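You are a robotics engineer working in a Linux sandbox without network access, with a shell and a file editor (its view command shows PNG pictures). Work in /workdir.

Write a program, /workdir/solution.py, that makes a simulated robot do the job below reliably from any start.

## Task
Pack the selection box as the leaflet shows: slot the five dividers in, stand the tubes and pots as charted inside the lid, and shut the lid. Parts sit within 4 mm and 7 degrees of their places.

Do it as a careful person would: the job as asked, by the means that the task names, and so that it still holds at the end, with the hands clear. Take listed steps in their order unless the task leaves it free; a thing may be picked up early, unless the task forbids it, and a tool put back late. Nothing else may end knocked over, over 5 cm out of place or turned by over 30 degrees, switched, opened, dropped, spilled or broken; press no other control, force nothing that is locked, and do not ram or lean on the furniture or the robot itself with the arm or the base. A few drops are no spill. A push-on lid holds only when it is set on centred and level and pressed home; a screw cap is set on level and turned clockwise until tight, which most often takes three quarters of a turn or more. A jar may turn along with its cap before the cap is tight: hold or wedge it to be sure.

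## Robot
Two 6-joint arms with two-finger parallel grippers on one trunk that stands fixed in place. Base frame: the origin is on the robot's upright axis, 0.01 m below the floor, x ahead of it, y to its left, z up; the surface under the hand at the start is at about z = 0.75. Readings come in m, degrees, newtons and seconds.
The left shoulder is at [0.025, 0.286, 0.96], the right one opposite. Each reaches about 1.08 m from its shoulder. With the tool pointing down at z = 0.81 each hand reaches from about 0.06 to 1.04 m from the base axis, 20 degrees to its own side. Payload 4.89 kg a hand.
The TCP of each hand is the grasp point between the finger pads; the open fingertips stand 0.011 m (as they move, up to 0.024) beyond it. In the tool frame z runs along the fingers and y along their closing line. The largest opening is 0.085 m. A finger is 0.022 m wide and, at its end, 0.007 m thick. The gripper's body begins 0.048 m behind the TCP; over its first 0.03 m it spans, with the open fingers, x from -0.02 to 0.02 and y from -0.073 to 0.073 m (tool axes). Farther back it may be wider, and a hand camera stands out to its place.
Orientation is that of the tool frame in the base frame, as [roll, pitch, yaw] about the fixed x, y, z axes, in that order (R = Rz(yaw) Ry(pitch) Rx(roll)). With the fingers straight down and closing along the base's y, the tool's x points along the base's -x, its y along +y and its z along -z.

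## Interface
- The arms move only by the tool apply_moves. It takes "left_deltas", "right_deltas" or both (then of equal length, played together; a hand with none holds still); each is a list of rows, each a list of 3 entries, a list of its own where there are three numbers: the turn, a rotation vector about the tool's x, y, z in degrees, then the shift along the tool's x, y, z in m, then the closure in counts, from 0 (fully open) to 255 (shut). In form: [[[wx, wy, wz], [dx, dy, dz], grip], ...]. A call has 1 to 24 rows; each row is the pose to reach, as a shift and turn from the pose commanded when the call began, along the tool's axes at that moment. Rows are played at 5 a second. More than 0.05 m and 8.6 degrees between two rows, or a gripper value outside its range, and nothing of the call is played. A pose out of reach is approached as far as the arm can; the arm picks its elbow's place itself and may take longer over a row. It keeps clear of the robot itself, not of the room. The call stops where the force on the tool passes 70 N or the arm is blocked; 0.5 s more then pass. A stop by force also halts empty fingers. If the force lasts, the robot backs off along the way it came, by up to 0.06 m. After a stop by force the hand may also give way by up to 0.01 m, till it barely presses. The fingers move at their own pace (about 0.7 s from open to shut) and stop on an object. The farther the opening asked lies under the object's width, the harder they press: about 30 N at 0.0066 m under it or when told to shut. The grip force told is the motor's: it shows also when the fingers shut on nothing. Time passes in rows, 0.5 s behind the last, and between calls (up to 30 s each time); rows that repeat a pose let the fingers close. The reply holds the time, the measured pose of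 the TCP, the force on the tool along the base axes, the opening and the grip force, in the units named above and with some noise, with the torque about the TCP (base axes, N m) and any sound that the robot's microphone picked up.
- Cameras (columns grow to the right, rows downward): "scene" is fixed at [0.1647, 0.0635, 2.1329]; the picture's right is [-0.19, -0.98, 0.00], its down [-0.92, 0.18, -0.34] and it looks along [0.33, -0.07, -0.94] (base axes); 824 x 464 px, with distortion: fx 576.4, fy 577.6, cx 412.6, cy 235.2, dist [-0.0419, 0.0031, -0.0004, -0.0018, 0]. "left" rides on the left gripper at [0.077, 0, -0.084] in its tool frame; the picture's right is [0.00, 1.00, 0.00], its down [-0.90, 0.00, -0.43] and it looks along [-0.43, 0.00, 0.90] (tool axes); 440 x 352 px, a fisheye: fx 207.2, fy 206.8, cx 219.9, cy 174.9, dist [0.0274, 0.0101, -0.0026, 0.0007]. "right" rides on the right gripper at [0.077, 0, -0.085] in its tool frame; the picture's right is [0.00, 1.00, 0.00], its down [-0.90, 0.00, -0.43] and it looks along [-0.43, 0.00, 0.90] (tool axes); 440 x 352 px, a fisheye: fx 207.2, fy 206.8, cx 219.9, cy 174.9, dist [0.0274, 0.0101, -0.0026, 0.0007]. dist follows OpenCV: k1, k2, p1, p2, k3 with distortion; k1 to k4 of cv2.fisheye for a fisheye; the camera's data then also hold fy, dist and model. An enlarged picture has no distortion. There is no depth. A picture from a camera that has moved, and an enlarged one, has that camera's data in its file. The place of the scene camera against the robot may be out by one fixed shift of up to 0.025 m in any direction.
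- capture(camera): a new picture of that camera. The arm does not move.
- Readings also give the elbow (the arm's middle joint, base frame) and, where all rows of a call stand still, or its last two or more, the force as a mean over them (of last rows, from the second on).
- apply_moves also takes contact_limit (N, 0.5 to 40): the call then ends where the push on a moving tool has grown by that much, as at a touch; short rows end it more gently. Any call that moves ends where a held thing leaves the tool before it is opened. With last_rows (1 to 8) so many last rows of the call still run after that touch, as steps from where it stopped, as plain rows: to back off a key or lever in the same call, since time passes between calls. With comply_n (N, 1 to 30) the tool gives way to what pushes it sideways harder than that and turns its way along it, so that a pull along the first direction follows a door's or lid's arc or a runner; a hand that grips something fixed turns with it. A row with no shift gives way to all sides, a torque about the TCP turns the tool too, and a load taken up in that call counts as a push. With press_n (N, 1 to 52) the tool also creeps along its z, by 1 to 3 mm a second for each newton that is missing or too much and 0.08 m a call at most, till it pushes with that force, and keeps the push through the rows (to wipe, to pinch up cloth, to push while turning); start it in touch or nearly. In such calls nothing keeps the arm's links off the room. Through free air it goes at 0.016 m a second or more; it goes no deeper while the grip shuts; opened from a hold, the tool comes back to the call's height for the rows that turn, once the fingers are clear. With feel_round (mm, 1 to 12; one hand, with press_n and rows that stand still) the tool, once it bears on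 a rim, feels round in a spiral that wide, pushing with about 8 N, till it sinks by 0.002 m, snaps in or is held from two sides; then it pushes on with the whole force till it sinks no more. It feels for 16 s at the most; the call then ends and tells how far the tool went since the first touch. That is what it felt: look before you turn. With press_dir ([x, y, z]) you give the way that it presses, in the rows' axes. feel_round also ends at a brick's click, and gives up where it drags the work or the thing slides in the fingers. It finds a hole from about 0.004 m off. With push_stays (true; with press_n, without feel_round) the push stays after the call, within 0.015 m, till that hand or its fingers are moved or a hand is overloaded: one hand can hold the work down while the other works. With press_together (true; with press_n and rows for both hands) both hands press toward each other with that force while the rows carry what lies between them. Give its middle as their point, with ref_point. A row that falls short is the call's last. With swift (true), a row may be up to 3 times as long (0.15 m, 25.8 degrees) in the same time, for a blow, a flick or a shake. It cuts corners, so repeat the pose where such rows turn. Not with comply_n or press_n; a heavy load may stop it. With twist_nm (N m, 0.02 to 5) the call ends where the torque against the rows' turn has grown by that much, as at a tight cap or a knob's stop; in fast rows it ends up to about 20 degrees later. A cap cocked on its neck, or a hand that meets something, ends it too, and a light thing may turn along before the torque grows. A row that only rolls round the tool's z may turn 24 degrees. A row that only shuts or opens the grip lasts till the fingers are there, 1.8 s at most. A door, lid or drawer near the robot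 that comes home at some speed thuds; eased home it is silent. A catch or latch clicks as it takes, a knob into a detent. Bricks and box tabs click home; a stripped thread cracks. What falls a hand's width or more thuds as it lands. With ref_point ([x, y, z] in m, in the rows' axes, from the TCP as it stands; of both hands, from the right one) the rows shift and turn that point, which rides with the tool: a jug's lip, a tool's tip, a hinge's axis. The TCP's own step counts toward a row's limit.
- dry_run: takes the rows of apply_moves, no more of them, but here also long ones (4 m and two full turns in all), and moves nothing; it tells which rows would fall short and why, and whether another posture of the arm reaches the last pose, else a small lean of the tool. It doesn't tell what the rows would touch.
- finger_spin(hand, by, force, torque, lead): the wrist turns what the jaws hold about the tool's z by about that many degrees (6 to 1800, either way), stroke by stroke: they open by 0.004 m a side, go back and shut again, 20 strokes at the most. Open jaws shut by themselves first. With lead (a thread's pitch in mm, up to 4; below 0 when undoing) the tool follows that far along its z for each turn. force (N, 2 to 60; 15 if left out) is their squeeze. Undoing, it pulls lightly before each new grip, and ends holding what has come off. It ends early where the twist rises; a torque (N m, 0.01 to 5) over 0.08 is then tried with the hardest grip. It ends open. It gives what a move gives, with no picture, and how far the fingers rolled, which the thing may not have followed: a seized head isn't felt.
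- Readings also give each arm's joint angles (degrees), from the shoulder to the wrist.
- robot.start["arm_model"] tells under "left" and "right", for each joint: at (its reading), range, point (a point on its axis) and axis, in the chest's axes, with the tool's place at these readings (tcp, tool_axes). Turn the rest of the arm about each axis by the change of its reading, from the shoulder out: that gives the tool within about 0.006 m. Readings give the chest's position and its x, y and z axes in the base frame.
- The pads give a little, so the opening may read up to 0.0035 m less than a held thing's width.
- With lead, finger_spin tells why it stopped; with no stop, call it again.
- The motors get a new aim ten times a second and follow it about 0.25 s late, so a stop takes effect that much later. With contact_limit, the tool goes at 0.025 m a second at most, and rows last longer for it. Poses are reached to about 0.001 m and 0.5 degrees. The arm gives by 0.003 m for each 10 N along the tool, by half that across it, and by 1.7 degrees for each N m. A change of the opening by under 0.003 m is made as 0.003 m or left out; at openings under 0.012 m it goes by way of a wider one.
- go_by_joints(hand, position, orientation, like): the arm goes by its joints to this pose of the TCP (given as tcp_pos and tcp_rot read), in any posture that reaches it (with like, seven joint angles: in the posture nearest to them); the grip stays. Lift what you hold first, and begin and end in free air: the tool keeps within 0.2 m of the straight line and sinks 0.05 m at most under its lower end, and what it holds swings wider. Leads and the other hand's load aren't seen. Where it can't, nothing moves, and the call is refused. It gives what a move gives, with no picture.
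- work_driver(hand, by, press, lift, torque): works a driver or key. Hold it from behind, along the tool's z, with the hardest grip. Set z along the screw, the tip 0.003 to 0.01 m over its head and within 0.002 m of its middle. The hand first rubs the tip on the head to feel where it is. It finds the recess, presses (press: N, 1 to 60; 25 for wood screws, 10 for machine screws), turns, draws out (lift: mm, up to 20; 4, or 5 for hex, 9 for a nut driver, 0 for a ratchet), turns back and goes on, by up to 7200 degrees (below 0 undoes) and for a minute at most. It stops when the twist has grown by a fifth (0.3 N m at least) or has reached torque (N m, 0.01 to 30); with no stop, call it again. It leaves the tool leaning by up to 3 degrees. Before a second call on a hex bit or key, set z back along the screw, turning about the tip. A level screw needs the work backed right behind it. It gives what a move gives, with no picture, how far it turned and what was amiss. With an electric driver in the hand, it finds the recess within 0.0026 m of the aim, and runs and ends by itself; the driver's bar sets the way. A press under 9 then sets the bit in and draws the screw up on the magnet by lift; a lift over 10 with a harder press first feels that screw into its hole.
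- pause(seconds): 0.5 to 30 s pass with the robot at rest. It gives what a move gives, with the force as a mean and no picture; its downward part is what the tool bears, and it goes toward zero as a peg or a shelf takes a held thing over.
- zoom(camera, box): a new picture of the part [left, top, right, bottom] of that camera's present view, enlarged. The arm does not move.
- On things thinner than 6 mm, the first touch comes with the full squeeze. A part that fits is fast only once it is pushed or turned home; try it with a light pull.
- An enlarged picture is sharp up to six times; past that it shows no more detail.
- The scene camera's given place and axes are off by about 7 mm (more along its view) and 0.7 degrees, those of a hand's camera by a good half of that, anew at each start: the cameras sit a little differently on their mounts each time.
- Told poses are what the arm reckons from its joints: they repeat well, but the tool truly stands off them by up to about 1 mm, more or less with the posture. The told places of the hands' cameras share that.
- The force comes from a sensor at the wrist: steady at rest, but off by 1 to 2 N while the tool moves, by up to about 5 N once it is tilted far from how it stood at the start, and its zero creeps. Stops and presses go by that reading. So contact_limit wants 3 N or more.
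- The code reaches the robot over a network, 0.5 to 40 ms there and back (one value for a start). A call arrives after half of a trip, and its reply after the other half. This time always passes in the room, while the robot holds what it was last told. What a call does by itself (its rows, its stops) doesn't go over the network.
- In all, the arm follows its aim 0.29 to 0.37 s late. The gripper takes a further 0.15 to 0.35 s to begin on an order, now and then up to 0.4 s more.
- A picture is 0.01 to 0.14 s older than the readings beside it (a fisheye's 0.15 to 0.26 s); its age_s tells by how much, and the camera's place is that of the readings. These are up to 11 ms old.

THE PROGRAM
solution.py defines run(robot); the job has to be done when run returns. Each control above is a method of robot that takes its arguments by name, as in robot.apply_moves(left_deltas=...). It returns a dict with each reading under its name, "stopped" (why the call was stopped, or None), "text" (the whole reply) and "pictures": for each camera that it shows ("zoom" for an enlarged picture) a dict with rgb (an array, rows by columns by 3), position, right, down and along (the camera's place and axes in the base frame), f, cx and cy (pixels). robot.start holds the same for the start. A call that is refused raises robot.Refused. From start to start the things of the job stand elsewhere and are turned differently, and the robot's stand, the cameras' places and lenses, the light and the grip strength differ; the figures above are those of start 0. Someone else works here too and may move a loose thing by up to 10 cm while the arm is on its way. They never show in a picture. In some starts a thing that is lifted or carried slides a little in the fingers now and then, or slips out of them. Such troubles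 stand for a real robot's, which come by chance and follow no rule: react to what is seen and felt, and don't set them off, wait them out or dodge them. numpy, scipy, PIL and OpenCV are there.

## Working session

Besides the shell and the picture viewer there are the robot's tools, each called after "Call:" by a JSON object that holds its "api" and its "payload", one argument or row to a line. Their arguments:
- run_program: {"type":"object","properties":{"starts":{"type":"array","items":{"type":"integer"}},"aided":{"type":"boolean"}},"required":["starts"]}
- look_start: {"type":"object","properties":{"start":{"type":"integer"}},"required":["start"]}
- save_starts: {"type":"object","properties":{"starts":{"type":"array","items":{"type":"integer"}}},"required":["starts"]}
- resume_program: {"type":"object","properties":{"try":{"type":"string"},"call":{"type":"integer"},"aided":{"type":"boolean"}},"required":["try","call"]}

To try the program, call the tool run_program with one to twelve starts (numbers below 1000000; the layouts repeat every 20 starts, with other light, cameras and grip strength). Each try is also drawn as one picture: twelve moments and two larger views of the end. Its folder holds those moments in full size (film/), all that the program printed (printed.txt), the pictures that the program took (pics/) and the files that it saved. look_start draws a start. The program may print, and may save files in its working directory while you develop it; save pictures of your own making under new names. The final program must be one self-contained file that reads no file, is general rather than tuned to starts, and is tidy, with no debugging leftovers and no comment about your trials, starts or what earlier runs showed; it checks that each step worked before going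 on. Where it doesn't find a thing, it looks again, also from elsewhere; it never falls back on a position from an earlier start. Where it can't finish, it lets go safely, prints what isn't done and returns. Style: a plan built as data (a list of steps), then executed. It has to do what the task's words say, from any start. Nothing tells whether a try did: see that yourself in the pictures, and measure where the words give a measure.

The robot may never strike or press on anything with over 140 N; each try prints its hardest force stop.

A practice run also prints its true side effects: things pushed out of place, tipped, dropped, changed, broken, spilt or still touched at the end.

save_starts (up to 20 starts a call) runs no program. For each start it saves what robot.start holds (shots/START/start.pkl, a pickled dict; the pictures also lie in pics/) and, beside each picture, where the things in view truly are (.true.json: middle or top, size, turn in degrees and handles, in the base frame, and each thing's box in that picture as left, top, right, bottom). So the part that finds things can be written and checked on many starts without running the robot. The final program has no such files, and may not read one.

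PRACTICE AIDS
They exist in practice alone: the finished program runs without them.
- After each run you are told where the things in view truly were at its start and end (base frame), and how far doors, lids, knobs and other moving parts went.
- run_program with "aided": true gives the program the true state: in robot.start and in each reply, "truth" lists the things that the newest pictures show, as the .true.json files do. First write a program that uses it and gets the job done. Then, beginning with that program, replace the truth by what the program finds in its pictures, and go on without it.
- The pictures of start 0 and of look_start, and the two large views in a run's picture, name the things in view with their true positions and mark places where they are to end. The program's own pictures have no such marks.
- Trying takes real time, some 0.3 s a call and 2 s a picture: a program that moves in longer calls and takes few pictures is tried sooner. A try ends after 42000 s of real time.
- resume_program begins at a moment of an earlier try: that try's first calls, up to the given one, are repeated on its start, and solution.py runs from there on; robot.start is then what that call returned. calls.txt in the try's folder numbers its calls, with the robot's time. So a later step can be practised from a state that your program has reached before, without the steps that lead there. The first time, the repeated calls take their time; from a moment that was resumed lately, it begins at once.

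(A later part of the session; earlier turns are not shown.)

```bash
cd /workdir && cat src/50_bench.py src/60_survey.py
```

```text
# ---------------------------------------------------------------- the bench and ways across it

class Bench:
    """What is known of the things on the bench, and how the arms get about between them."""

    def __init__(self, robot):
        self.arms = [Arm(robot, "left"), Arm(robot, "right")]
        self.table, self.box, self.holder, self.leaflet = NOMINAL_TABLE, None, None, None
        self.lid_angle = LID_OPEN
        self.dividers = [Divider("long divider", LONG_HALF)]
        self.dividers += [Divider("short divider", SHORT_HALF) for _ in SHORT_SEATS_X]
        self.sweets = {(kind, colour): Sweet(kind, colour) for kind in ("tube", "pot") for colour in IS_COLOUR}
        self.parts = self.dividers + list(self.sweets.values())

    def set_box(self, pose):
        for part in self.parts:
            if part.packed:
                part.pose = pose @ inverse(self.box) @ part.pose
        self.box = pose

    def lid(self, opened):
        """The lid's frame: origin on the hinge, the free edge toward -y, the top toward z."""
        return self.box @ shift(0, BOX_Y, BOX_TOP) @ turn("x", -opened)

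    def lid_solid(self, opened):
        return Solid(self.lid(opened), (-BOX_X, -2 * BOX_Y, 0), (BOX_X, 0, LID_DEPTH))

    def seats(self):
        """Where the dividers stand in the holder, the long one first."""
        return [self.holder @ shift(0, LONG_SEAT, HOLDER_TOP)] + [
            self.holder @ shift(x, SHORT_SEAT_Y, HOLDER_TOP) @ turn("z", 90) for x in SHORT_SEATS_X]

    def holding(self, part):
        return next((arm for arm in self.arms if arm.load is part), None)

    def solids(self, *without):
        """All obstacles but the named fixtures and the given parts."""
        found = {"table": [Solid(np.eye(4), (-1, -2, 0), (2, 2, self.table))]}
        if self.box is None or self.leaflet is None:
            found["unknown"] = [Solid(np.eye(4), (0.8 if self.box is not None else 0.3, -2, 0),
                                      (2, 2, self.table + 0.27))]
        if self.box is not None:
            found["lid"] = [self.lid_solid(self.lid_angle)]
            found["box"] = [Solid(self.box @ turn("z", yaw), low, (BOX_X, BOX_Y, BOX_TOP)) for yaw in (0, 180)
                            for low in ((BOX_X - WALL - RIB, -BOX_Y, 0), (-BOX_X, BOX_Y - WALL - RIB, 0))]
            found["box"].append(Solid(self.box, (-BOX_X, -BOX_Y, 0), (BOX_X, BOX_Y, BOX_FLOOR)))
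        if self.holder is not None:
            found["holder"] = [Solid(self.holder, (-HOLDER_HALF, -HOLDER_HALF, 0),
                                     (HOLDER_HALF, HOLDER_HALF, HOLDER_TOP))]
            found["holder"] += [Solid(seat @ shift(x * side), (-0.011, -0.0085, 0), (0.011, 0.0085, 0.01))
                                for seat, x in zip(self.seats(), HOLDER_BLOCKS) for side in (-1, 1)]
        if self.leaflet is not None:
            found["leaflet"] = [Solid(self.leaflet @ turn("y", LEAFLET_LEAN), (0, -LEAFLET_HALF, 0),
                                      (0.15, LEAFLET_HALF, LEAFLET_LENGTH))]
        for part in self.parts:
            if part.pose is not None and not self.holding(part):
                found[part] = [part.solid()]
        return [solid for key, some in found.items() if key not in without for solid in some]

    def screens(self, *without):
        return self.solids("unknown", "table", "holder", *without)

    def clearance(self, arm, poses, body, solids):
        """For each tool pose, the least gap from the arm to an obstacle (-1 out of reach)."""
        poses = np.asarray(poses)
        span, _, links = arm.posture(poses)
        gaps, ok = np.full(len(poses), -1.0), np.isfinite(span)
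        of_links = np.min([solid.gap(links[ok]) for solid in solids], (0, 2)) - LINK_RADIUS
        gaps[ok] = np.minimum(least_gaps(poses[ok], body, solids), of_links)
        return gaps

    def raised(self, arm, pose, height):
        """The pose lifted to a height over the bench, drawn in as far as the reach needs."""
        inward = unit((arm.shoulder - pose[:3, 3]) * (1, 1, 0))
        rise = max(0.0, self.table + height - pose[2, 3])
        options = [shift(*inward * pull) @ shift(z=rise) @ pose for pull in np.arange(0, 0.25, 0.015)]
        return options[int(np.argmax(arm.posture(options)[0] < MAX_SPAN - 0.006))]

    def routes(self, arm, goal):
        yield []
        heights = (0.11, 0.13, 0.16, 0.19, 0.22, 0.26, 0.31, 0.36)
        for height in heights:
            yield [self.raised(arm, pose, height) for pose in (arm.aim, goal)]
        for height in heights:
            ends = [self.raised(arm, pose, height) for pose in (arm.aim, goal)]
            middle = (0.55, 0.2 * arm.side, self.table + height)
            yield [ends[0]] + [frame(pose[:3, :3], middle) for pose in ends] + [ends[1]]

    def travel(self, arm, goal):
        """Takes the hand to the goal by the lowest way that is clear."""
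        body, solids, start = arm.body(), self.solids() + [self.other(arm).obstacle()], arm.aim
        end_gaps = self.clearance(arm, [start, goal], body, solids)
        best = (-0.012, None)
        for vias in self.routes(arm, goal):
            stops = [start] + vias + [goal]
            stops = [b for a, b in zip(stops, stops[1:]) if distance(a, b) > 1e-4 or angle(a, b) > 0.02]
            if not stops:
                return
            rows = np.array([row for a, b in zip([start] + stops, stops) for row in arm.leg(a, b, 0.02)])
            wanted = np.min([np.minimum(0.018, gap + 0.15 * norm(rows[:, :3, 3] - end[:3, 3])) - 0.002
                             for gap, end in zip(end_gaps, (start, goal))], 0)
            gaps = self.clearance(arm, rows, body, solids)
            slack = (gaps - wanted).min()
            if slack > best[0] and (gaps >= np.minimum(wanted, 0.003)).all():
                best = (slack, stops)
            if slack >= 0:
                break
        if best[1] is None:
            raise Trouble(f"no clear way for the {arm.name} hand")
        arm.move(*best[1])

    def park(self, arm):
        rest = shift(0.33, 0.64 * arm.side, NOMINAL_TABLE + 0.34) @ pointing(30 * arm.side)
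        if distance(arm.aim, rest) > 0.02:
            self.travel(arm, rest)

    def go(self, arm, goal):
        """Takes the hand to the goal, with the other arm out of the way."""
        self.park(self.other(arm))
        self.travel(arm, goal)

    def other(self, arm):
        return self.arms[1 - self.arms.index(arm)]

    def viewpoints(self, arm, points, ranges, screens):
        """Clear poses from which to look at the points: (tool pose, slant of the view, which show)."""
        middle, options = (points.min(0) + points.max(0)) / 2, []
        for heading, tilt, slant, far in itertools.product(range(0, 360, 30), (-25, 0, 18, 35), (8, 22), ranges):
            sight = apply(turn("y", -slant), (0, 0, far)) + arm.camera[:3, 3]
            options.append((shift(*middle) @ pointing(heading, tilt) @ shift(*-sight), abs(tilt + slant)))
        body, poses = arm.body(), [pose for pose, _ in options]
        clear = self.clearance(arm, poses, body, self.solids()) > 0.04
        clear &= arm.posture(poses)[0] < MAX_SPAN - 0.008
        for pose, slant in itertools.compress(options, clear):
            arm.lens.pose, arm.lens.screen = pose @ arm.camera, moved_balls(pose, body[:-1])
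            yield pose, slant, arm.lens.sees(points, screens)

    def look_at(self, points, ranges, screens=None, arms=None, weights=None, slant=0, unlike=()):
        """Brings the best placed camera to where it sees most of the points, from another side
        than the views 'unlike'; returns the arm and its view."""
        weights = np.ones(len(points)) if weights is None else weights
        middle, choices = points.mean(0), []
        for arm in arms or self.arms:
            for pose, view_slant, seen in self.viewpoints(arm, points, ranges, screens or self.screens()):
                side = unit((pose @ arm.camera)[:3, 3] - middle)
                apart = min([norm(side - unit(view.eye - middle)) for view in unlike] + [0.8])
                choices.append((10 * (1 - weights[seen].sum() / weights.sum()) + abs(view_slant - slant) / 40
                                - 6 * apart + distance(arm.aim, pose) + angle(arm.aim, pose) / 200, arm, pose))
        if not choices:
            raise Trouble("no camera can be brought there")
        _, arm, pose = min(choices, key=lambda choice: choice[0])
        self.go(arm, pose)
        return arm, arm.picture(surround(points, 0.025))


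def surround(points, margin):
    return (np.asarray(points)[:, None] + circle(margin, 0, 8)).reshape(-1, 3)


# ---------------------------------------------------------------- finding things

class Survey(Bench):
    """Finds the things and keeps track of them."""

    def __init__(self, robot):
        super().__init__(robot)
        self.chart, self.landmarks = {}, None
        self.overviews = [View(p, white_gains(p["rgb"])) for p in robot.start["pictures"].values()]

    def overview(self, arm, x, y):
        self.go(arm, shift(x, y, self.table + 0.36) @ pointing(0))
        return arm.picture()

    def search(self, name, pattern, yaws, least):
        """The rough pose of a fixture: from the last overviews, or else from new ones."""
        stands = [(arm, x, y * arm.side) for x, y in ((0.55, 0.1), (0.7, 0.3)) for arm in self.arms]
        while True:
            if self.overviews:
                pose, score = spot(self.overviews, pattern, self.table, yaws)
                dbg('search', name, pose[:2, 3], yaw_of(pose), score)
                if score > least:
                    return pose
            if not stands:
                raise Trouble(f"the {name} is not to be seen")
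            self.overviews = [self.overview(*stands.pop(0))]

    def fit_box(self, views, reach, height_error=0.0, mount_freedom=(0,) * 6):
        freedom = (reach / 2, reach / 2, height_error, 0, 0, 200 * reach)
        fit = fit_outline(views, [BOX_SHAPE], self.box, freedom, reach, self.screens("box", *self.dividers),
                          mount_freedom=mount_freedom)
        dbg('fit_box', apply(inverse(self.box), fit.pose[:3, 3]) * 1e3, wrap(yaw_of(fit.pose) - yaw_of(self.box)), fit.share, fit.count)
        return fit

    def whiten(self, arm, view):
        """Balances the hand's camera on the grey bench around the box."""
        around = apply(self.box, lattice(np.linspace(-0.16, 0.16, 33), np.linspace(-0.09, 0.09, 19), [0]))
        around = around[view.sees(around, [self.lid_solid(LID_OPEN), Solid(self.box, (-0.135, -0.065, -0.01),
                                                                         (0.135, 0.09, BOX_TOP))])]
        if len(around) > 20:
            arm.gains = arm.gains * view.whiten(around)

    def box_points(self):
        return apply(self.box, lattice(np.linspace(-BOX_X, BOX_X, 5), (-BOX_Y, 0, BOX_Y - 0.006), [BOX_TOP]))

    def find_box(self):
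        self.set_box(self.search("box", BOX_PATTERN, range(0, 360, 4), 0.35))
        if self.leaflet is None:
            self.leaflet = self.search("leaflet", LEAFLET_PATTERN, range(-45, 46, 3), 0.45)
        points = surround(self.box_points(), 0.015)
        arm, view = self.look_at(points, (0.33, 0.4), self.screens("box", *self.parts))
        self.whiten(arm, view)
        for reach in (0.03, 0.008):
            fit = self.fit_box([view], reach, 0.0 if self.chart else 0.015)
            self.set_box(fit.pose)
        if fit.share < 0.6:
            self.overviews = []
            raise Trouble("the box is not where it seemed to be")
        self.table = self.box[2, 3]

    def calibrate(self, arm):
        """Finds how a hand's camera truly sits, from unlike views of the box."""
        views, used = [], []
        options = [(pose, seen.mean() - slant / 400) for pose, slant, seen
                   in self.viewpoints(arm, self.box_points(), (0.28, 0.36), self.screens("box"))]
        for _ in range(5):
            pose, _ = max(options, key=lambda option: 150 * option[1] + min(
                [angle(option[0], p) + 60 * norm(option[0][:3, 2] - p[:3, 2]) for p in used], default=0))
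            used.append(pose)
        headings = arm.posture(used + [arm.aim])[1]
        order = np.argsort(headings[:-1])
        for k in order if headings[-1] < headings[:-1].mean() else order[::-1]:
            self.go(arm, used[k])
            views.append(arm.picture(surround(apply(self.box, BOX_SHAPE.corners), 0.025)))
            self.whiten(arm, views[-1])
        fit = self.fit_box(views, 0.016, 0.01, (0.004,) * 3 + (0.5,) * 3)
        dbg('mount', fit.remount[:3, 3] * 1e3, Rotation.from_matrix(fit.remount[:3, :3]).as_rotvec(degrees=True), 'box', fit.pose[:3, 3], yaw_of(fit.pose))
        if fit.share < 0.6:
            self.overviews = []
            self.find_box()
            raise Trouble("the views of the box do not agree")
        arm.mount, self.table = arm.mount @ fit.remount, fit.pose[2, 3]
        self.set_box(fit.pose)
        for view in views:
            self.scan(view)

    def read_chart(self):
        """Reads which sweet goes where: rings are tubes and discs are pots."""
        cells = list(itertools.product((1, -1), range(-2, 3)))
        marks = np.array([(0.045 * column, -0.0535 - 0.0208 * row, LID_DEPTH - WALL) for row, column in cells])
        lid = self.lid(self.lid_angle)
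        rim = [Solid(lid, (-BOX_X, y, 0), (BOX_X, y + WALL, LID_DEPTH)) for y in (-2 * BOX_Y, -WALL)]
        rim.append(Solid(lid, (-BOX_X, -2 * BOX_Y, LID_DEPTH), (BOX_X, 0, LID_DEPTH + 0.01)))
        rim += [Solid(lid, (x, -2 * BOX_Y, 0), (x + WALL, 0, LID_DEPTH)) for x in (-BOX_X, BOX_X - WALL)]
        _, view = self.look_at(apply(lid, surround(marks, 0.01)), (0.28, 0.36), screens=rim, slant=50)
        for cell, mark in zip(cells, marks):
            ring, middle = (view.colours(apply(lid, mark + circle(r, 0))) for r in (0.01, 0.002))
            colour = max(IS_COLOUR, key=lambda name: IS_COLOUR[name](ring).mean())
            self.chart[cell] = ("pot" if IS_COLOUR[colour](middle).mean() > 0.5 else "tube", colour)
            dbg('chart', cell, self.chart[cell], IS_COLOUR[colour](ring).mean(), IS_COLOUR[colour](middle).mean())
        if set(self.chart.values()) != set(self.sweets):
            raise Trouble("the chart could not be read")

    def find_holder(self):
        rough = self.search("divider holder", HOLDER_PATTERN, range(0, 90, 5), 0.3)
        points = apply(rough, lattice(*[np.linspace(-0.1, 0.1, 5)] * 2, [0.035]))
        _, view = self.look_at(points, (0.3, 0.38))
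        self.holder = spot([view], HOLDER_PATTERN, self.table, range(0, 90, 3))[0]
        fit = fit_outline([view], [HOLDER_SHAPE], self.holder, (0.01, 0.01, 0, 0, 0, 5), 0.015, self.screens())
        dbg('fit_holder', fit.share, fit.count)
        if fit.share < 0.5:
            self.holder, self.overviews = None, []
            raise Trouble("the divider holder is not where it seemed to be")

        def filled(yaw):
            self.holder = fit.pose @ turn("z", yaw)
            top = lattice(np.linspace(-0.04, 0.04, 30), [0], [DIVIDER_HEIGHT])
            return sum(is_pale(view.colours(apply(seat, top))).mean() for seat in self.seats())
        dbg('filled', [round(filled(y), 2) for y in range(0, 360, 90)])
        self.holder = fit.pose @ turn("z", max(range(0, 360, 90), key=filled))
        for divider, seat in zip(self.dividers, self.seats()):
            divider.pose = seat
        self.scan(view)

    def scan(self, view):
        """Updates the loose sweets from a view; returns those that it shows standing."""
        fits, screens = {}, self.screens(*self.parts)
        for kind, colour, point in cap_candidates(view, self.table + 0.0435):
            sweet = self.sweets[kind, colour]
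            if sweet.packed or self.holding(sweet) or not view.sees([point], screens)[0]:
                continue
            fit = fit_outline([view], sweet.shapes, shift(*point[:2], self.table), (0.004, 0.004, 0, 0, 0, 0),
                              0.005, screens)
            dbg('  cand', sweet.name, fit.pose[:3, 3], fit.share, fit.count)
            if fit.share > 0.45 and fit.count > (fits[sweet].count if sweet in fits else 45):
                fits[sweet] = fit
        for sweet, fit in fits.items():
            sweet.pose = fit.pose
        return list(fits)

    def refit(self, view, part, reach=0.003):
        """Corrects a part's place on the level from a view; returns whether it showed there."""
        about = shift(*(part.pose @ part.middle)[:3, 3])
        turning = 1.5 if isinstance(part, Divider) or slope(part.pose[:3, 2]) > 5 else 0
        fit = fit_outline([view], part.shapes, part.pose, (reach, reach, 0, 0, 0, turning), reach,
                          self.screens(part), about)
        dbg('refit', part.name, (fit.pose - part.pose)[:2, 3] * 1e3, fit.share, fit.count, 'TRUE', true_off(part, fit.pose))
        shown = fit.share > 0.4 and fit.count > 25
        if shown:
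            part.pose = fit.pose
        return shown

    def silhouette(self, view, part):
        others = [other for other in self.parts if other.colour_test is not part.colour_test]
        return Silhouette(view, part.colour_test, self.table, self.solids(part), self.screens("box", part, *others))

    def locate(self, part, near):
        """Works out how a part lies near a point from three views; returns whether it was there."""
        size = np.ptp(part.skin[:, :3], axis=0).max()
        points, views = surround(surround([near], size / 3), 0.015 + size / 4), []
        for slant in (0, 40, 40):
            views.append(self.look_at(points, (0.2 + size / 3, 0.34), slant=slant, unlike=views)[1])
            self.scan(views[-1])
            if part.pose is not None:
                return True
        silhouettes = [self.silhouette(view, part) for view in views]
        grid = lattice(*[np.arange(-0.08, 0.08, 0.004) + x for x in near[:2]], self.table + np.arange(0, 0.07, 0.004))
        votes = sum(one.view.at(one.view.project(grid.reshape(-1, 18, 3)), cv2.blur(np.float32(one.mask), (15, 15)))
                    for one in silhouettes).ravel().astype(float) ** 4 + 1e-9
        chance = np.random.default_rng(0)
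        guesses = np.array([shift(*middle) @ turn("z", chance.uniform(0, 360))
                            @ turn("y", chance.choice((0, 0, chance.uniform(-70, 70))))
                            @ turn("x", chance.choice((0, 90, 90, 180, chance.uniform(0, 180))))
                            for middle in chance.choice(grid, 2500, p=votes / votes.sum())]) @ inverse(part.middle)
        pose, support = match_silhouettes(silhouettes, part.skin, guesses, self.table)
        fits = [fit_outline(views, part.shapes, guess, (0.002,) * 3 + (4,) * 3, 0.003, self.screens(), guess @ part.middle)
                for guess in (pose, part.flipped(pose))]
        fit = max(fits, key=lambda one: part.right_way_up(views, one.pose))
        dbg('LOCATE', part.name, support * 1e6, fit.share, fit.count, [round(float(part.right_way_up(views, f.pose)), 1) for f in fits], slope(fit.pose[:3, 2]), 'TRUE', true_off(part, fit.pose))
        if support > 1e-4 and fit.share > 0.4:
            part.pose = fit.pose
            if isinstance(part, Sweet):
                part.pose = fit.pose @ turn("z", math.degrees(math.atan2(fit.pose[2, 1], fit.pose[2, 0])))
        return part.pose is not None

    def find(self, parts, near, spread):
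        """Looks over the bench, outward from a point, till each of the parts has been seen."""
        places = bench_grid(self.table + 0.03, 0.03, (0.33, 1.15), (-0.6, 0.65)).reshape(-1, 3)
        fixtures = self.screens("box", *self.parts)
        places = places[np.min([solid.gap(places) for solid in fixtures], 0) > 0.01]
        odds, tried = np.exp(-norm((places - near)[:, :2]) / spread), []
        close = norm(places[:, None] - places) < 0.16
        for look in range(14):
            if all(part.pose is not None for part in parts):
                return
            group = close[(close @ odds).argmax()]
            _, view = self.look_at(places[group], (0.33, 0.42), fixtures, weights=odds[group])
            self.scan(view)
            shown = view.sees(surround(places, 0.015), fixtures).reshape(len(places), -1)
            odds[shown.all(1)] *= 0.01
            odds[group] *= 0.5
            for part in parts:
                if part.pose is None and (part.last_seen is not None or look > 5):
                    patches = self.silhouette(view, part).patches(self.table + 0.02, 1.5e-4)
                    dbg('patches', part.name, patches[:, :2])
                    for patch in sorted(patches, key=lambda point: norm(point - near))[:2]:
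                        if part.pose is None and all(norm(patch - other) > 0.03 for other in tried):
                            tried.append(patch)
                            self.locate(part, patch)
        missing = [part.name for part in parts if part.pose is None]
        if missing:
            raise Trouble("not to be seen: " + ", ".join(missing))

    def find_sweets(self):
        self.find(list(self.sweets.values()), self.box[:3, 3] + (0, -0.15, 0), 0.15)
        self.landmarks = np.array([part.pose[:2, 3] for part in self.parts] + list(self.box_points()[:, :2]))
```

```bash
cd /workdir && sed -n 1,260p src/70_pack.py
```

```text
# ---------------------------------------------------------------- choosing grips

# Ways up from a part: how far the hand first goes aside, and how far its rise then leans.
STRAIGHT = ((0, 0),)
SLANTING = ((0, 0), (0, 20), (0, -20))
FROM_UNDER_THE_LID = tuple((aside, 0) for aside in (-0.07, -0.045, -0.025, 0.025, 0.045, 0.07))


@dataclass
class Stand:
    """How a hand comes down on a part, or on the part's place."""
    tool: np.ndarray       # the tool's pose in the frame of the part or place
    aside: np.ndarray      # from there to where the hand begins to rise
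    lift: np.ndarray       # from there to where it hovers
    cost: float
    opening: float = 0.0
    heading: float = 0.0

    def low(self, pose):
        return pose @ self.tool

    def knee(self, pose):
        return shift(*self.aside) @ self.low(pose)

    def high(self, pose):
        return shift(*self.lift) @ self.knee(pose)


class Planner(Survey):
    """Chooses the arm, the grip and the way for each carry."""

    def stands(self, arm, part, pose, grasp, openings, ways=STRAIGHT):
        """The clear ways to have the hand, with this grasp, on the part if it were at the pose."""
        options = []
        for yaw, (aside, lean) in itertools.product(part.yaws, ways):
            tool = turn("z", yaw) @ grasp.tool
            _, closing, along = (pose @ tool)[:3, :3].T
            across = unit(np.cross(closing, UP))
            rise = np.cross(across, closing)
            if slope(-along) < 66 and rise[2] > 0.55 and aside * across @ self.box[:3, 1] >= 0.7 * abs(aside):
                lift = 0.05 * (rise + math.tan(math.radians(lean)) * across)
                cost = (abs(lean) + slope(-along)) / 30 + 3 * abs(closing[2]) + 30 * abs(aside)
                options.append(Stand(tool, aside * across + 0.1 * abs(aside) * rise, lift, cost))
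        if not options:
            return []
        paths = np.array([[shift(*grasp.graze * unit(o.lift) + a * o.aside + b * o.lift) @ o.low(pose)
                           for a, b in ((0, 0), (1, 0), (1, 0.33), (1, 0.67), (1, 1))] for o in options])
        spans, headings, _ = arm.posture(paths.reshape(-1, 4, 4))
        spans, headings = spans.reshape(-1, 5).max(1), headings[::5]
        reached = np.flatnonzero(np.isfinite(spans))
        if not len(reached):
            return []
        paths, found = paths[reached], []
        onward = np.concatenate([paths, shift(z=0.04) @ paths[:, -1:], shift(z=0.08) @ paths[:, -1:]], 1)
        load = moved_balls(inverse(grasp.tool), part.balls)
        fixed, tall = self.solids(part, "lid"), self.solids(part, "lid", "table", "box", "holder", *self.dividers)
        for rank, opening in enumerate(openings):
            hand = arm.body(opening)
            to_lid = least_gaps(onward, np.vstack([hand, load]), [self.lid_solid(LID_OPEN)])
            if ways is FROM_UNDER_THE_LID:      # the lid gives way to a hand that comes from behind
                to_lid[:, 0] = least_gaps(paths[:, 0], hand, [self.lid_solid(70)])
            least = self.clearance(arm, paths.reshape(-1, 4, 4), hand, fixed).reshape(-1, 5).min(1)
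            room = np.minimum(least_gaps(paths, hand, tall).min(1), to_lid.min(1) - 0.002)
            clear = (np.minimum(least, room) > 0.0015) & (least_gaps(paths, load, tall).min(1) > -0.003)
            costs = rank + 0.02 / np.clip(room, 0.001, 0.025) + 100 * np.maximum(spans[reached] - 0.8, 0)
            found += [replace(options[k], cost=options[k].cost + cost, opening=opening, heading=headings[k])
                      for k, cost in zip(reached[clear], costs[clear])]
        return found

    def ways_down(self, arm, part, grasp, poses):
        """The (stand, pose) pairs with which a part so held can be set down at one of the poses."""
        return [(stand, pose) for pose in poses for stand in self.stands(arm, part, pose, grasp, [grasp.release])]

    def best_way_down(self, arm, poses):
        heading = arm.posture([arm.aim])[1][0]
        return min(self.ways_down(arm, arm.load, arm.grasp, poses), default=None,
                   key=lambda way: carry_cost(heading, way[0]))

    def free_spots(self, part, near):
        """Some bare spots between the things on the bench, within reach of both arms if may be."""
        border = cv2.convexHull(np.float32(self.landmarks))
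        spots = np.array([spot for spot in bench_grid(self.table, 0.02).reshape(-1, 3)
                          if cv2.pointPolygonTest(border, spot[:2].tolist(), False) >= 0])
        room = np.min([solid.gap(spots + z * UP) for solid in self.solids("table", part) for z in (0.01, 0.1)], 0)
        reach = np.max([norm((spots - arm.shoulder)[:, :2]) for arm in self.arms], 0)
        costs = 2 * norm((spots - near)[:, :2]) + 10 * np.maximum(reach - 0.85, 0) - 40 * np.minimum(room, 0.1)
        for _ in range(3):
            best = spots[costs.argmin()]
            costs[norm(spots - best) < 0.07] = np.inf
            yield best

    def rests(self, part, near):
        """Lists of poses at which the part may be left on the bench, the better kind first."""
        spots, solids = list(self.free_spots(part, near)), self.solids("table", part)
        for attitudes in part.attitudes():
            poses = np.array([shift(*spot) @ attitude for spot in spots for attitude in attitudes])
            yield poses[least_gaps(poses, part.balls, solids) > 0.015]

    def final_grasps(self, arm, part):
        """The grasps with which the arm can put the part in its place, at the cost of doing so."""
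        found = []
        for grasp in part.grasps():
            costs = [stand.cost for stand, _ in self.ways_down(arm, part, grasp, [self.box @ part.place])]
            found += [replace(grasp, tool=turn("z", yaw) @ grasp.tool, cost=grasp.cost + min(costs))
                      for yaw in part.yaws if costs]
        return sorted(found, key=lambda grasp: grasp.cost)

    def second_grasps(self, giver, grasp, finals):
        """Those of the grasps 'finals' that the other hand can take beside the giver's."""
        first = [Cluster(moved_balls(grasp.tool @ shift(z=-back), giver.body(grasp.release))) for back in (0, 0.02)]
        for final in finals:
            way = [final.tool @ shift(z=-back) for back in (0, 0.02, 0.05)]
            if (least_gaps(way, self.other(giver).body(final.openings[0]), first).min() > 0.007
                    and grasp.tool[:3, 2] @ final.tool[:3, 2] < 0.6):
                yield final

    def meeting(self, giver, final):
        """The best pose in the air for the giver's part to be taken over at, or None."""
        taker, tools = self.other(giver), (giver.grasp.tool, final.tool)
        apart = unit(tools[0][:3, 2] - tools[1][:3, 2])
        third = unit(np.cross(apart, tools[0][:3, 2] + tools[1][:3, 2] + 0.01 * tools[0][:3, 1]))
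        level = frame(np.array([giver.side * third, -giver.side * apart, np.cross(apart, third)]))
        choices = list(itertools.product(self.free_spots(giver.load, np.array([0.55, 0, 0])), (0.08, 0.12, 0.17, 0.24),
                                         (0, 25, -25, 50, -50), (0, -25, 25, -50), (0, 20, -20)))
        poses = np.array([shift(*spot + z * UP) @ turn("z", yaw) @ turn("y", pitch) @ turn("x", roll) @ level
                          for spot, z, yaw, pitch, roll in choices])
        costs = np.array([15 * z + (abs(yaw) + abs(pitch) + abs(roll)) / 50 for _, z, yaw, pitch, roll in choices])
        links = []
        for arm, tool, body in zip((giver, taker), tools, (giver.body(), taker.body(0.03))):
            for back in (0.06, 0):
                at = poses @ tool @ shift(z=-back)
                spans, _, centres = arm.posture(at)
                costs[(self.clearance(arm, at, body, self.solids()) < 0.025) | (spans > 0.8)] = np.inf
            links.append(centres)
        costs[norm(links[0][:, :, None] - links[1][:, None]).min((1, 2)) < 0.16] = np.inf
        return poses[costs.argmin()] if np.isfinite(costs.min()) else None

    def best_pick(self, part, grasps, ways, onward):
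        """The best (arm, grasp, stand) to take the part with, given what it costs to go on."""
        best = (np.inf, None)
        for grasp, arm in itertools.product(grasps, self.arms):
            base = grasp.cost + distance(arm.aim, part.pose)
            tilt = min(slope(-(part.pose @ turn("z", yaw) @ grasp.tool)[:3, 2]) for yaw in part.yaws)
            if base + 1.6 + tilt / 30 < best[0]:
                picks = self.stands(arm, part, part.pose, grasp, grasp.openings, ways)
                if picks and base + 0.8 + min(pick.cost for pick in picks) < best[0]:
                    for pick, cost in zip(picks, onward(arm, grasp, picks)):
                        if base + pick.cost + cost < best[0]:
                            best = (base + pick.cost + cost, (arm, grasp, pick))
        return best[1]

    def plan_pick(self, part):
        """Takes the part so that it can go straight in, else to the other hand, else to a bare spot."""
        def down_at(poses):
            def costs(arm, grasp, picks):
                puts = [stand for stand, _ in self.ways_down(arm, part, grasp, poses)]
                return [min((carry_cost(pick.heading, put) for put in puts), default=np.inf) for pick in picks]
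            return costs

        def handed_over(arm, grasp, picks):
            final = next(self.second_grasps(arm, grasp, finals[self.other(arm)]), None)
            return [final.cost + abs(pick.heading) / 200 if final else np.inf for pick in picks]

        grasps = part.grasps() + part.odd_grasps()
        all_ways = (SLANTING, FROM_UNDER_THE_LID) if isinstance(part, Sweet) else (STRAIGHT, FROM_UNDER_THE_LID)
        plan = None
        if slope(part.pose[:3, 2]) < 25:
            plan = self.best_pick(part, part.grasps(), all_ways[0], down_at([self.box @ part.place]))
        if not plan and isinstance(part, Divider):
            finals = {arm: self.final_grasps(arm, part) for arm in self.arms}
            plan = self.best_pick(part, grasps, STRAIGHT, handed_over)
        for rests in () if plan else self.rests(part, part.pose[:3, 3]):
            for ways in all_ways:
                plan = plan or self.best_pick(part, grasps, ways, down_at(rests))
        if not plan:
            raise Trouble(f"no hand can get at the {part.name}")
        return plan


def carry_cost(heading, put):
    return put.cost + abs(put.heading - heading) / 60 + abs(put.heading) / 300


# ---------------------------------------------------------------- packing

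class Packer(Planner):
    """Carries the parts to their places and shuts the lid."""

    def approach(self, arm, part, stand):
        """Brings the hand over a loose part; returns whether it and its neighbours are as thought."""
        before = {other: other.pose for other in self.parts}
        outline = apply(part.pose, part.balls[:, :3])
        eye = (stand.high(part.pose) @ arm.camera)[:3, 3]
        hidden = self.lid_solid(LID_OPEN).hides(eye, outline).mean() > 0.15 or norm(stand.aside) > 0
        arm.opening = stand.opening
        if hidden or slope(unit(eye - part.pose[:3, 3])) > 60:
            view = self.look_at(surround(outline, 0.01), (0.2, 0.28, 0.36), self.screens(part), [arm])[1]
        else:
            self.go(arm, stand.high(part.pose))
            view = arm.picture(surround(outline, 0.05 if isinstance(part, Sweet) else 0.02))
        if part not in self.scan(view) and not self.refit(view, part):
            part.lose(part.pose)
            return False
        for other, pose in before.items():
            if other.pose is not None and (pose is None or distance(pose, other.pose) > 0.006):
                return False
        if distance(arm.aim, stand.high(part.pose)) > 0.01 or angle(arm.aim, stand.high(part.pose)) > 5:
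            self.go(arm, stand.high(part.pose))
            arm.settle()
        return True

    def take(self, part):
        """Finds the part, picks it up and returns the arm that holds it."""
        for _ in range(4):
            if part.pose is None:
                self.find([part], part.last_seen, 0.06)
            arm, grasp, stand = self.plan_pick(part)
            dbg('PLAN', part.name, arm.name, stand.cost, 'tilt', slope(-stand.low(part.pose)[:3, 2]), 'w', grasp.width, grasp.tool[0, 3], stand.heading, stand.opening, stand.aside)
            if self.approach(arm, part, stand):
                break
            dbg('MOVED', part.name)
        else:
            raise Trouble(f"the {part.name} could not be made out")
        low, knee, high = stand.low(part.pose), stand.knee(part.pose), stand.high(part.pose)
        way = (knee, low) if norm(stand.aside) else (low,)
        touched = any(arm.feel(goal, 5 if grasp.graze else 8, 0.002 if grasp.graze else 0.005) for goal in way)
        short = distance(arm.pose, low)
        if touched and short < grasp.graze + 0.003:
            arm.move(shift(*0.0015 * unit(stand.lift)) @ arm.pose, stride=0.003)
        held = short < grasp.graze + 0.003 and arm.seize(part, grasp)
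        dbg('gripped', touched, short, arm.width, arm.reading[arm.name + '_finger_force'])
        if held:
            self.correct_hold(arm, low @ inverse(grasp.tool))
        else:
            arm.grip(stand.opening)
            part.lose(part.pose)
        arm.move(*way[:-1], high, stride=0.015)
        if not held:
            raise Trouble(f"the fingers missed the {part.name}")
        return arm

    def correct_hold(self, arm, pose):
        """Takes it that the held part is at the pose, as far as it can be between the pads."""
        pads = arm.pose @ shift(z=0.015)
        change = inverse(pads) @ pose @ inverse(arm.load_pose) @ pads
        pitch = math.degrees(math.atan2(change[0, 2], change[2, 2]))
        slide = pads @ shift(change[0, 3], 0, change[2, 3]) @ turn("y", pitch) @ inverse(pads)
        arm.grasp.tool = inverse(slide @ arm.load_pose) @ arm.pose

    def check_hold(self, arm, other_views=()):
        """Sees how the part sits in the fingers, for it may have slid."""
        part = arm.load
        view = arm.picture(surround(apply(arm.load_pose, part.balls[:, :3]), 0.015), of_load=True)
        edge_on = arm.grasp.width < 2 * CARD and not other_views
        freedom = (0.003, 0.0005, 0.0005, 0.3, 0, 0.3) if edge_on else (0.002, 0.0005, 0.004, 0.3, 4, 0.3)
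        fits = [fit_outline([view, *other_views], part.shapes, shift(z=-slid) @ arm.load_pose, freedom, 0.005,
                            about=arm.pose @ shift(z=0.015)) for slid in ((0,) if edge_on else (0, 0.004))]
        fit = max(fits, key=lambda one: one.count)
```

```bash
cd /workdir && sed -n 260,530p src/70_pack.py; cat dev/t6.py; cat dev/rec.py; cat build.sh
```

```text
        fit = max(fits, key=lambda one: one.count)
        dbg('in_hand', part.name, apply(inverse(arm.load_pose), fit.pose[:3, 3]) * 1e3, angle(arm.load_pose, fit.pose), fit.share, fit.count, 'was', true_off(part, arm.load_pose), 'TRUE', true_off(part, fit.pose))
        if fit.share > 0.4:
            self.correct_hold(arm, fit.pose)

    def hand_over(self, giver):
        """Passes a divider to the other hand, held ready to go in; returns whether that can be done."""
        part, taker = giver.load, self.other(giver)
        finals = self.second_grasps(giver, giver.grasp, self.final_grasps(taker, part))
        meetings = ((final, self.meeting(giver, final)) for final in itertools.islice(finals, 6))
        final, pose = next((one for one in meetings if one[1] is not None), (None, None))
        if final is None:
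            return False
        dbg('HANDOVER', giver.name, pose[:3, 3], final.tool[:3, 3])
        self.go(giver, pose @ giver.grasp.tool)
        taker.opening = final.openings[0]
        self.travel(taker, pose @ final.tool @ shift(z=-0.06))
        view = taker.picture(surround(apply(pose, part.balls[:, :3]), 0.025))
        view.screen = np.vstack([view.screen, moved_balls(giver.pose, giver.body(giver.width))])
        self.check_hold(giver, [view])
        grip = giver.load_pose @ final.tool
        if taker.feel(grip, 5, 0.005) or not taker.seize(part, final):
            taker.grip(final.openings[0])
            taker.move(grip @ shift(z=-0.06), stride=0.015)
            raise Trouble(f"the {part.name} could not be handed over")
        giver.let_go()
        giver.move(giver.aim @ shift(z=-0.06), stride=0.015)
        return True

    def check_box(self, view):
        """Corrects the box's place from a close view, or finds it anew if it has been moved."""
        fit = self.fit_box([view], 0.005)
        if fit.share < 0.55:
            self.overviews = []
            self.find_box()
            raise Trouble("the box had moved")
        self.set_box(fit.pose)

    def lower(self, arm, low, limits=(6,)):
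        """Lowers the load till it bears; returns how far over the pose 'low' that was."""
        if not arm.feel(shift(z=0.04) @ low, 6):
            arm.settle()
        for limit in limits:
            arm.feel(shift(z=-0.003) @ low, limit)
            dbg('seat', (arm.pose[:3, 3] - low[:3, 3]) * 1e3, arm.width)
            if arm.pose[2, 3] - low[2, 3] < 0.006:
                break
        return arm.pose[2, 3] - low[2, 3]

    def leave(self, arm, stand, pose):
        part = arm.load
        arm.let_go()
        part.pose = pose
        arm.move(shift(*stand.lift) @ arm.aim, stride=0.015)

    def put_aside(self, arm):
        """Sets the load down on a bare spot of the bench."""
        ways = (self.best_way_down(arm, rests) for rests in self.rests(arm.load, arm.load_pose[:3, 3]))
        stand, pose = next(filter(None, ways), (None, None))
        if stand is None:
            raise Trouble(f"there is no room to set the {arm.load.name} down")
        dbg('ASIDE', arm.load.name, pose[:3, 3], slope(pose[:3, 2]), slope(-stand.low(pose)[:3, 2]))
        self.go(arm, stand.high(pose))
        pose = stand.low(pose) @ inverse(arm.grasp.tool)
        self.check_hold(arm)
        if self.lower(arm, pose @ arm.grasp.tool) > 0.012:
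            arm.move(shift(z=0.05) @ arm.aim, stride=0.015)
            self.scan(self.look_at(surround([pose[:3, 3]], 0.06), (0.3, 0.38))[1])
            raise Trouble("something stands on the spot that seemed bare")
        self.leave(arm, stand, pose)

    def put_in(self, arm, stand):
        """Lowers the load into its place in the box and lets go of it."""
        part = arm.load
        self.go(arm, stand.high(self.box @ part.place))
        place = stand.low(part.place) @ inverse(arm.grasp.tool)
        self.check_box(arm.picture(apply(self.box, BOX_SHAPE.corners)))
        self.check_hold(arm)
        divider = isinstance(part, Divider)
        for offset in (0, 0.002, -0.002) if divider else (0,):
            low = self.box @ place @ shift(offset) @ arm.grasp.tool
            if self.lower(arm, low, (6, 10, 14) if divider else (6,)) < (0.02 if divider else 0.009):
                break
            arm.move(shift(z=0.05) @ low, stride=0.015)
        else:
            raise Trouble(f"the {part.name} does not go down into its place")
        self.leave(arm, stand, self.box @ part.place)
        view = arm.picture(surround(apply(part.pose, part.balls[:, :3]), 0.03))
        if not self.refit(view, part, 0.005) or divider and not self.press_home(arm, part):
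            part.lose(part.pose)
        else:
            part.packed = self.is_in_place(part)
        dbg('PLACED', part.name, true_off(part, self.box @ part.place), part.packed)

    def press_home(self, arm, divider):
        """Presses lightly on a divider's middle; returns whether its top is as low as it should be."""
        along = arm.aim[:3, 2]
        top = apply(self.box @ divider.place, (0, 0, divider.height + 0.011 * norm(along[:2])))
        low = frame(arm.aim[:3, :3], top) @ shift(z=-fingertip(0.0))
        start = shift(z=0.025) @ low
        if self.clearance(arm, [low, start], arm.body(0.0), [self.lid_solid(LID_OPEN)]).min() < 0.002:
            low = shift(z=low[2, 3] - arm.aim[2, 3]) @ arm.aim
            start = shift(z=0.025) @ low
        arm.opening = 0.0
        arm.move(start, stride=0.015)
        arm.feel(shift(z=-0.002) @ low, 8)
        height = arm.pose[2, 3] - low[2, 3]
        dbg('pressed', height * 1e3)
        arm.move(shift(z=0.035) @ low, stride=0.015)
        return height < 0.003

    def is_in_place(self, part):
        return distance(part.pose, self.box @ part.place) < 0.0025

    def pack(self, part):
        """Brings the part to its place, by way of the other hand or the bench where it has to."""
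        for _ in range(6):
            if part.packed:
                return
            arm = self.holding(part) or self.take(part)
            way = self.best_way_down(arm, [self.box @ part.place])
            if way:
                self.put_in(arm, way[0])
            elif not (isinstance(part, Divider) and self.hand_over(arm)):
                self.put_aside(arm)
        if not part.packed:
            raise Trouble(f"the {part.name} does not come to stand in its place")

    def slot_divider(self, half, place):
        """Puts a divider of that half length in the place: the one in hand, else one that stands."""
        if not any(one.packed and one.place is place for one in self.dividers):
            loose = [one for one in self.dividers if one.half == half and not one.packed]
            for one in loose:
                if one.pose is None:
                    self.find([one], one.last_seen, 0.06)
            divider = min(loose, key=lambda one: (not self.holding(one), slope(one.pose[:3, 2]) > 10))
            divider.place = place
            self.pack(divider)

    def fill_cell(self, row, column):
        sweet = self.sweets[self.chart[row, column]]
        sweet.place = shift(column * PITCH, row * PITCH / 2, BOX_FLOOR)
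        self.pack(sweet)

    def inspect(self):
        """Looks over the packed box and puts right any sweet that is out of its place."""
        for _ in range(3):
            for sweet in self.sweets.values():
                self.pack(sweet)
            _, view = self.look_at(self.box_points(), (0.26, 0.32), self.screens("box", *self.parts))
            self.check_box(view)
            for sweet in self.sweets.values():
                if self.refit(view, sweet, 0.006):
                    sweet.packed = self.is_in_place(sweet)
                else:
                    sweet.lose(sweet.pose)
            dbg('INSPECT', [None if s.pose is None else round(distance(s.pose, self.box @ s.place) * 1e3, 1) for s in self.sweets.values()])
            if all(part.packed for part in self.parts):
                return
        raise Trouble("not every sweet stands in its place")

    def lid_way(self, arm, x, hand):
        """Poses of the shut fingers, turned like the hand, that follow the lid's back as it shuts."""
        body, way = arm.body(0.0), []
        for opened in (LID_OPEN + 6, *range(110, -1, -10)):
            tips = apply(self.lid(opened), lattice([x], [-0.076], LID_DEPTH + np.arange(0, 0.05, 0.001)))
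            poses = np.array([frame(hand[:3, :3], tip) for tip in tips]) @ shift(z=-fingertip(0.0))
            free = self.clearance(arm, poses, body, [self.lid_solid(opened)]) > -0.0005
            if not free.any():
                return None
            way.append(poses[free.argmax()])
        way = [shift(z=0.05) @ way[0]] + way + [shift(z=0.06) @ way[-1]]
        room = self.clearance(arm, way, body, self.solids("lid", "box", *self.parts)).min()
        spans, headings, _ = arm.posture(way)
        return way if room > 0.012 and spans.max() < MAX_SPAN - 0.004 and np.ptp(headings) < 90 else None

    def shut_lid(self):
        """Pushes the lid over from behind and presses it till its catch holds it."""
        def awkwardness(choice):
            arm, x, heading, tilt = choice
            return (abs(tilt) / 10 + 20 * abs(x) + (heading % 180 != 90) + distance(arm.aim, self.box)
                    + abs(wrap(yaw_of(self.box) + heading)) / 300)
        choices = itertools.product(self.arms, (0, -0.05, 0.05), range(0, 360, 45), (0, 15, -15, 30, -30, 40))
        ways = ((arm, self.lid_way(arm, x, self.box @ pointing(heading, tilt)))
                for arm, x, heading, tilt in sorted(choices, key=awkwardness))
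        arm, way = next((one for one in ways if one[1]), (None, None))
        if arm is None:
            raise Trouble("no hand can get behind the lid")
        rows = [row for a, b in zip(way, way[1:-1]) for row in arm.leg(a, b, 0.01)]
        for force in (8, 20, 40):
            arm.opening = 0.0
            self.go(arm, way[0])
            arm.settle()
            arm.play(rows + [shift(z=-0.0005 * force) @ rows[-1]], contact_limit=force)
            dbg('lid end', (arm.pose[:3, 3] - rows[-1][:3, 3]) * 1e3)
            arm.move(shift(z=0.06) @ arm.aim)
            if self.lid_is_shut():
                self.lid_angle = 0.0
                return
        raise Trouble("the lid does not stay shut")

    def lid_is_shut(self):
        """Whether the lid's walls are seen to sit on the box at the front."""
        wall = lattice(np.linspace(-0.11, 0.11, 23), [-BOX_Y], [BOX_TOP + 0.004])
        ends = lattice((-BOX_X, BOX_X), np.linspace(-0.04, -0.01, 10), [BOX_TOP + 0.004])
        points, shut = apply(self.box, np.vstack([wall, ends])), [self.lid_solid(0.0)]
        _, view = self.look_at(points, (0.26, 0.32), shut, slant=45)
        seen = points[view.sees(points, shut)]
        dbg('lid shut?', len(seen), len(seen) and is_mint(view.colours(seen + 0.006 * UP)).mean())
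        return len(seen) > 0 and is_mint(view.colours(seen + 0.006 * UP)).mean() > 0.6

    def clear_hands(self):
        """Sets down whatever is held and parks both arms."""
        for arm in self.arms:
            if arm.load:
                self.put_aside(arm)
        for arm in self.arms:
            self.park(arm)


# ---------------------------------------------------------------- the plan

@dataclass
class Step:
    name: str
    action: Callable
    arguments: tuple = ()
    attempts: int = 4


def make_plan(packer):
    plan = [Step("find the box", packer.find_box),
            Step("calibrate the right camera", packer.calibrate, (packer.arms[1],)),
            Step("calibrate the left camera", packer.calibrate, (packer.arms[0],)),
            Step("find the dividers", packer.find_holder),
            Step("read the chart in the lid", packer.read_chart),
            Step("find the tubes and pots", packer.find_sweets),
            Step("slot in the long divider", packer.slot_divider, (LONG_HALF, shift(z=BOX_FLOOR)))]
    plan += [Step(f"slot in short divider {k + 1}", packer.slot_divider,
                  (SHORT_HALF, shift((k - 1.5) * PITCH, 0, BOX_FLOOR) @ turn("z", 90))) for k in range(4)]
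    plan += [Step(f"fill cell {column + 3} of the {name} row", packer.fill_cell, (row, column))
             for row, name in ((1, "back"), (-1, "front")) for column in range(-2, 3)]
    return plan + [Step("check the packing", packer.inspect), Step("shut the lid", packer.shut_lid, attempts=2)]


def attempt(step, refusal):
    """Carries a step out, again if it goes wrong; returns whether it worked."""
    for _ in range(step.attempts):
        try:
            step.action(*step.arguments)
            return True
        except (Trouble, refusal) as trouble:
            print(f"{step.name}: {trouble}")
            dbg('FAIL', step.name, trouble)
    return False


def run(robot):
    packer = Packer(robot)
    plan = make_plan(packer)
    while plan and attempt(plan[0], robot.Refused):
        plan.pop(0)
    attempt(Step("clear the hands", packer.clear_hands), robot.Refused)
    print("Not done: " + "; ".join(step.name for step in plan) if plan else "The box is packed and shut.")
import sys,pickle,time; sys.path[:0]=['dev','.']
from sol import *
import sol
from truth import truth
sol.dbg=lambda *a:None
class R: pass
def setup(s):
    r=R(); r.start=pickle.load(open(f'shots/{s}/start.pkl','rb')); p=Packer(r); T=truth(s)
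    b=[t for t in T if t['name']=='selection box'][0]; p.table=b['foot_top_z'][0]; p.box=shift(*b['centre'][:2],p.table)@turn('z',b['yaw'])
    l=[t for t in T if t['name']=='long divider'][0]; p.holder=shift(*l['centre'][:2],p.table)@turn('z',l['yaw'])@shift(y=-LONG_SEAT)
    p.leaflet=p.search("leaflet", LEAFLET_PATTERN, range(-45, 46, 3), 0.45)
    for d,x in zip(p.dividers,p.seats()): d.pose=x
    for t in T:
        w=t['name'].split()
        if (w[-1],w[0]) in p.sweets and len(w)==3: p.sweets[w[-1],w[0]].pose=shift(*t['centre'][:2],p.table)
    steps = [(p.dividers[0], shift(z=BOX_FLOOR))] + [(p.dividers[1 + i], shift((i - 1.5) * PITCH, 0, BOX_FLOOR) @ turn('z', 90)) for i in range(4)]
    steps += [(p.sweets['tube', c], shift((i - 2) * PITCH, PITCH / 2, BOX_FLOOR)) for i, c in enumerate('green purple red orange yellow'.split())]
    steps += [(p.sweets['pot', c], shift((i - 2) * PITCH, -PITCH / 2, BOX_FLOOR)) for i, c in enumerate(IS_COLOUR)]
    p.landmarks=np.array([x.pose[:2,3] for x in p.parts if x.pose is not None]+list(p.box_points()[:,:2]))
    for part,place in steps: part.place=place
    return p,steps
if __name__=='__main__':
  for s in range(20):
    p,steps=setup(s); t=time.time(); o=[]
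    for part,place in steps:
        if part.pose is None: o.append('?'); continue
        try:
            a,g,st=p.plan_pick(part); a.load,a.grasp,aim,a.aim=part,g,a.aim,st.high(part.pose)
            w=p.best_way_down(a,[p.box@place]); a.load=None; a.aim=aim
            o.append('%s%d:%.0f%s%s'%(a.name[0],round(slope(-st.low(part.pose)[:3,2])),st.cost,'+%.0f'%w[0].cost if w else 'RELAY','NUDGE' if norm(st.aside) else ''))
        except Trouble: o.append('--')
        part.pose=p.box@place
    print(s,' '.join(o),'%.0fs'%(time.time()-t))


import pickle as _pickle, traceback as _tb, time as _time
class _Rec:
    def __init__(s, robot):
        s._r = robot; s.start = robot.start; s.Refused = robot.Refused; s.log = [('start', {}, robot.start)]
    def __getattr__(s, name):
        f = getattr(s._r, name)
        def call(**kw):
            r = f(**kw)
            q = dict(r); q['pictures'] = {c: {k: v for k, v in p.items() if k != 'rgb'} for c, p in r.get('pictures', {}).items()}
            s.log.append((name, kw, q))
            extra = {k: v for k, v in r.items() if 'sound' in k or 'heard' in k}
            if r.get('stopped') or extra: dbg('   !', name, (r.get('stopped') or '')[:90], extra)
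            return r
        return call
_LOG = []
_REC = [None]
def dbg(*a):
    with np.printoptions(precision=4, suppress=True, linewidth=200):
        _LOG.append('[%d] ' % (len(_REC[0].log) - 1) + ' '.join(('%.4g' % x) if isinstance(x, float) else str(x) for x in a))
_run = run
def run(robot):
    rec = _REC[0] = _Rec(robot); t = _time.process_time()
    try:
        _run(rec)
    except Exception:
        print(_tb.format_exc()[-900:]); dbg(_tb.format_exc())
    finally:
        dbg('cpu', _time.process_time() - t)
        _pickle.dump(rec.log, open('rec.pkl', 'wb')); open('log.txt', 'w').write('\n'.join(_LOG) + '\n')
def true_off(part, pose):
    w = part.name.split()
    T = [t for t in (_REC[0].log[-1][2].get('truth') or []) if w[0] in t['name'] and w[1] in t['name']]
    if not T: return None
    off = [(apply(inverse(pose), t['centre']) - (0, 0, part.height / 2)) * 1e3 for t in T]
    k = int(np.argmin([norm(o) for o in off]))
    return '%s tilt %s' % (np.round(off[k], 1), T[k].get('tilt'))
#!/bin/bash
cd /workdir
if [ "$1" = final ]; then cat src/*.py | grep -v '^ *dbg(' > solution.py
else cat src/*.py $1 dev/rec.py > solution.py; fi
cat src/*.py > dev/sol.py; echo '
def true_off(*a): return None
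def dbg(*a):
    with np.printoptions(precision=4, suppress=True, linewidth=200): print(*[("%.4g" % x) if isinstance(x, float) else x for x in a])' >> dev/sol.py
python3 -m py_compile solution.py
```

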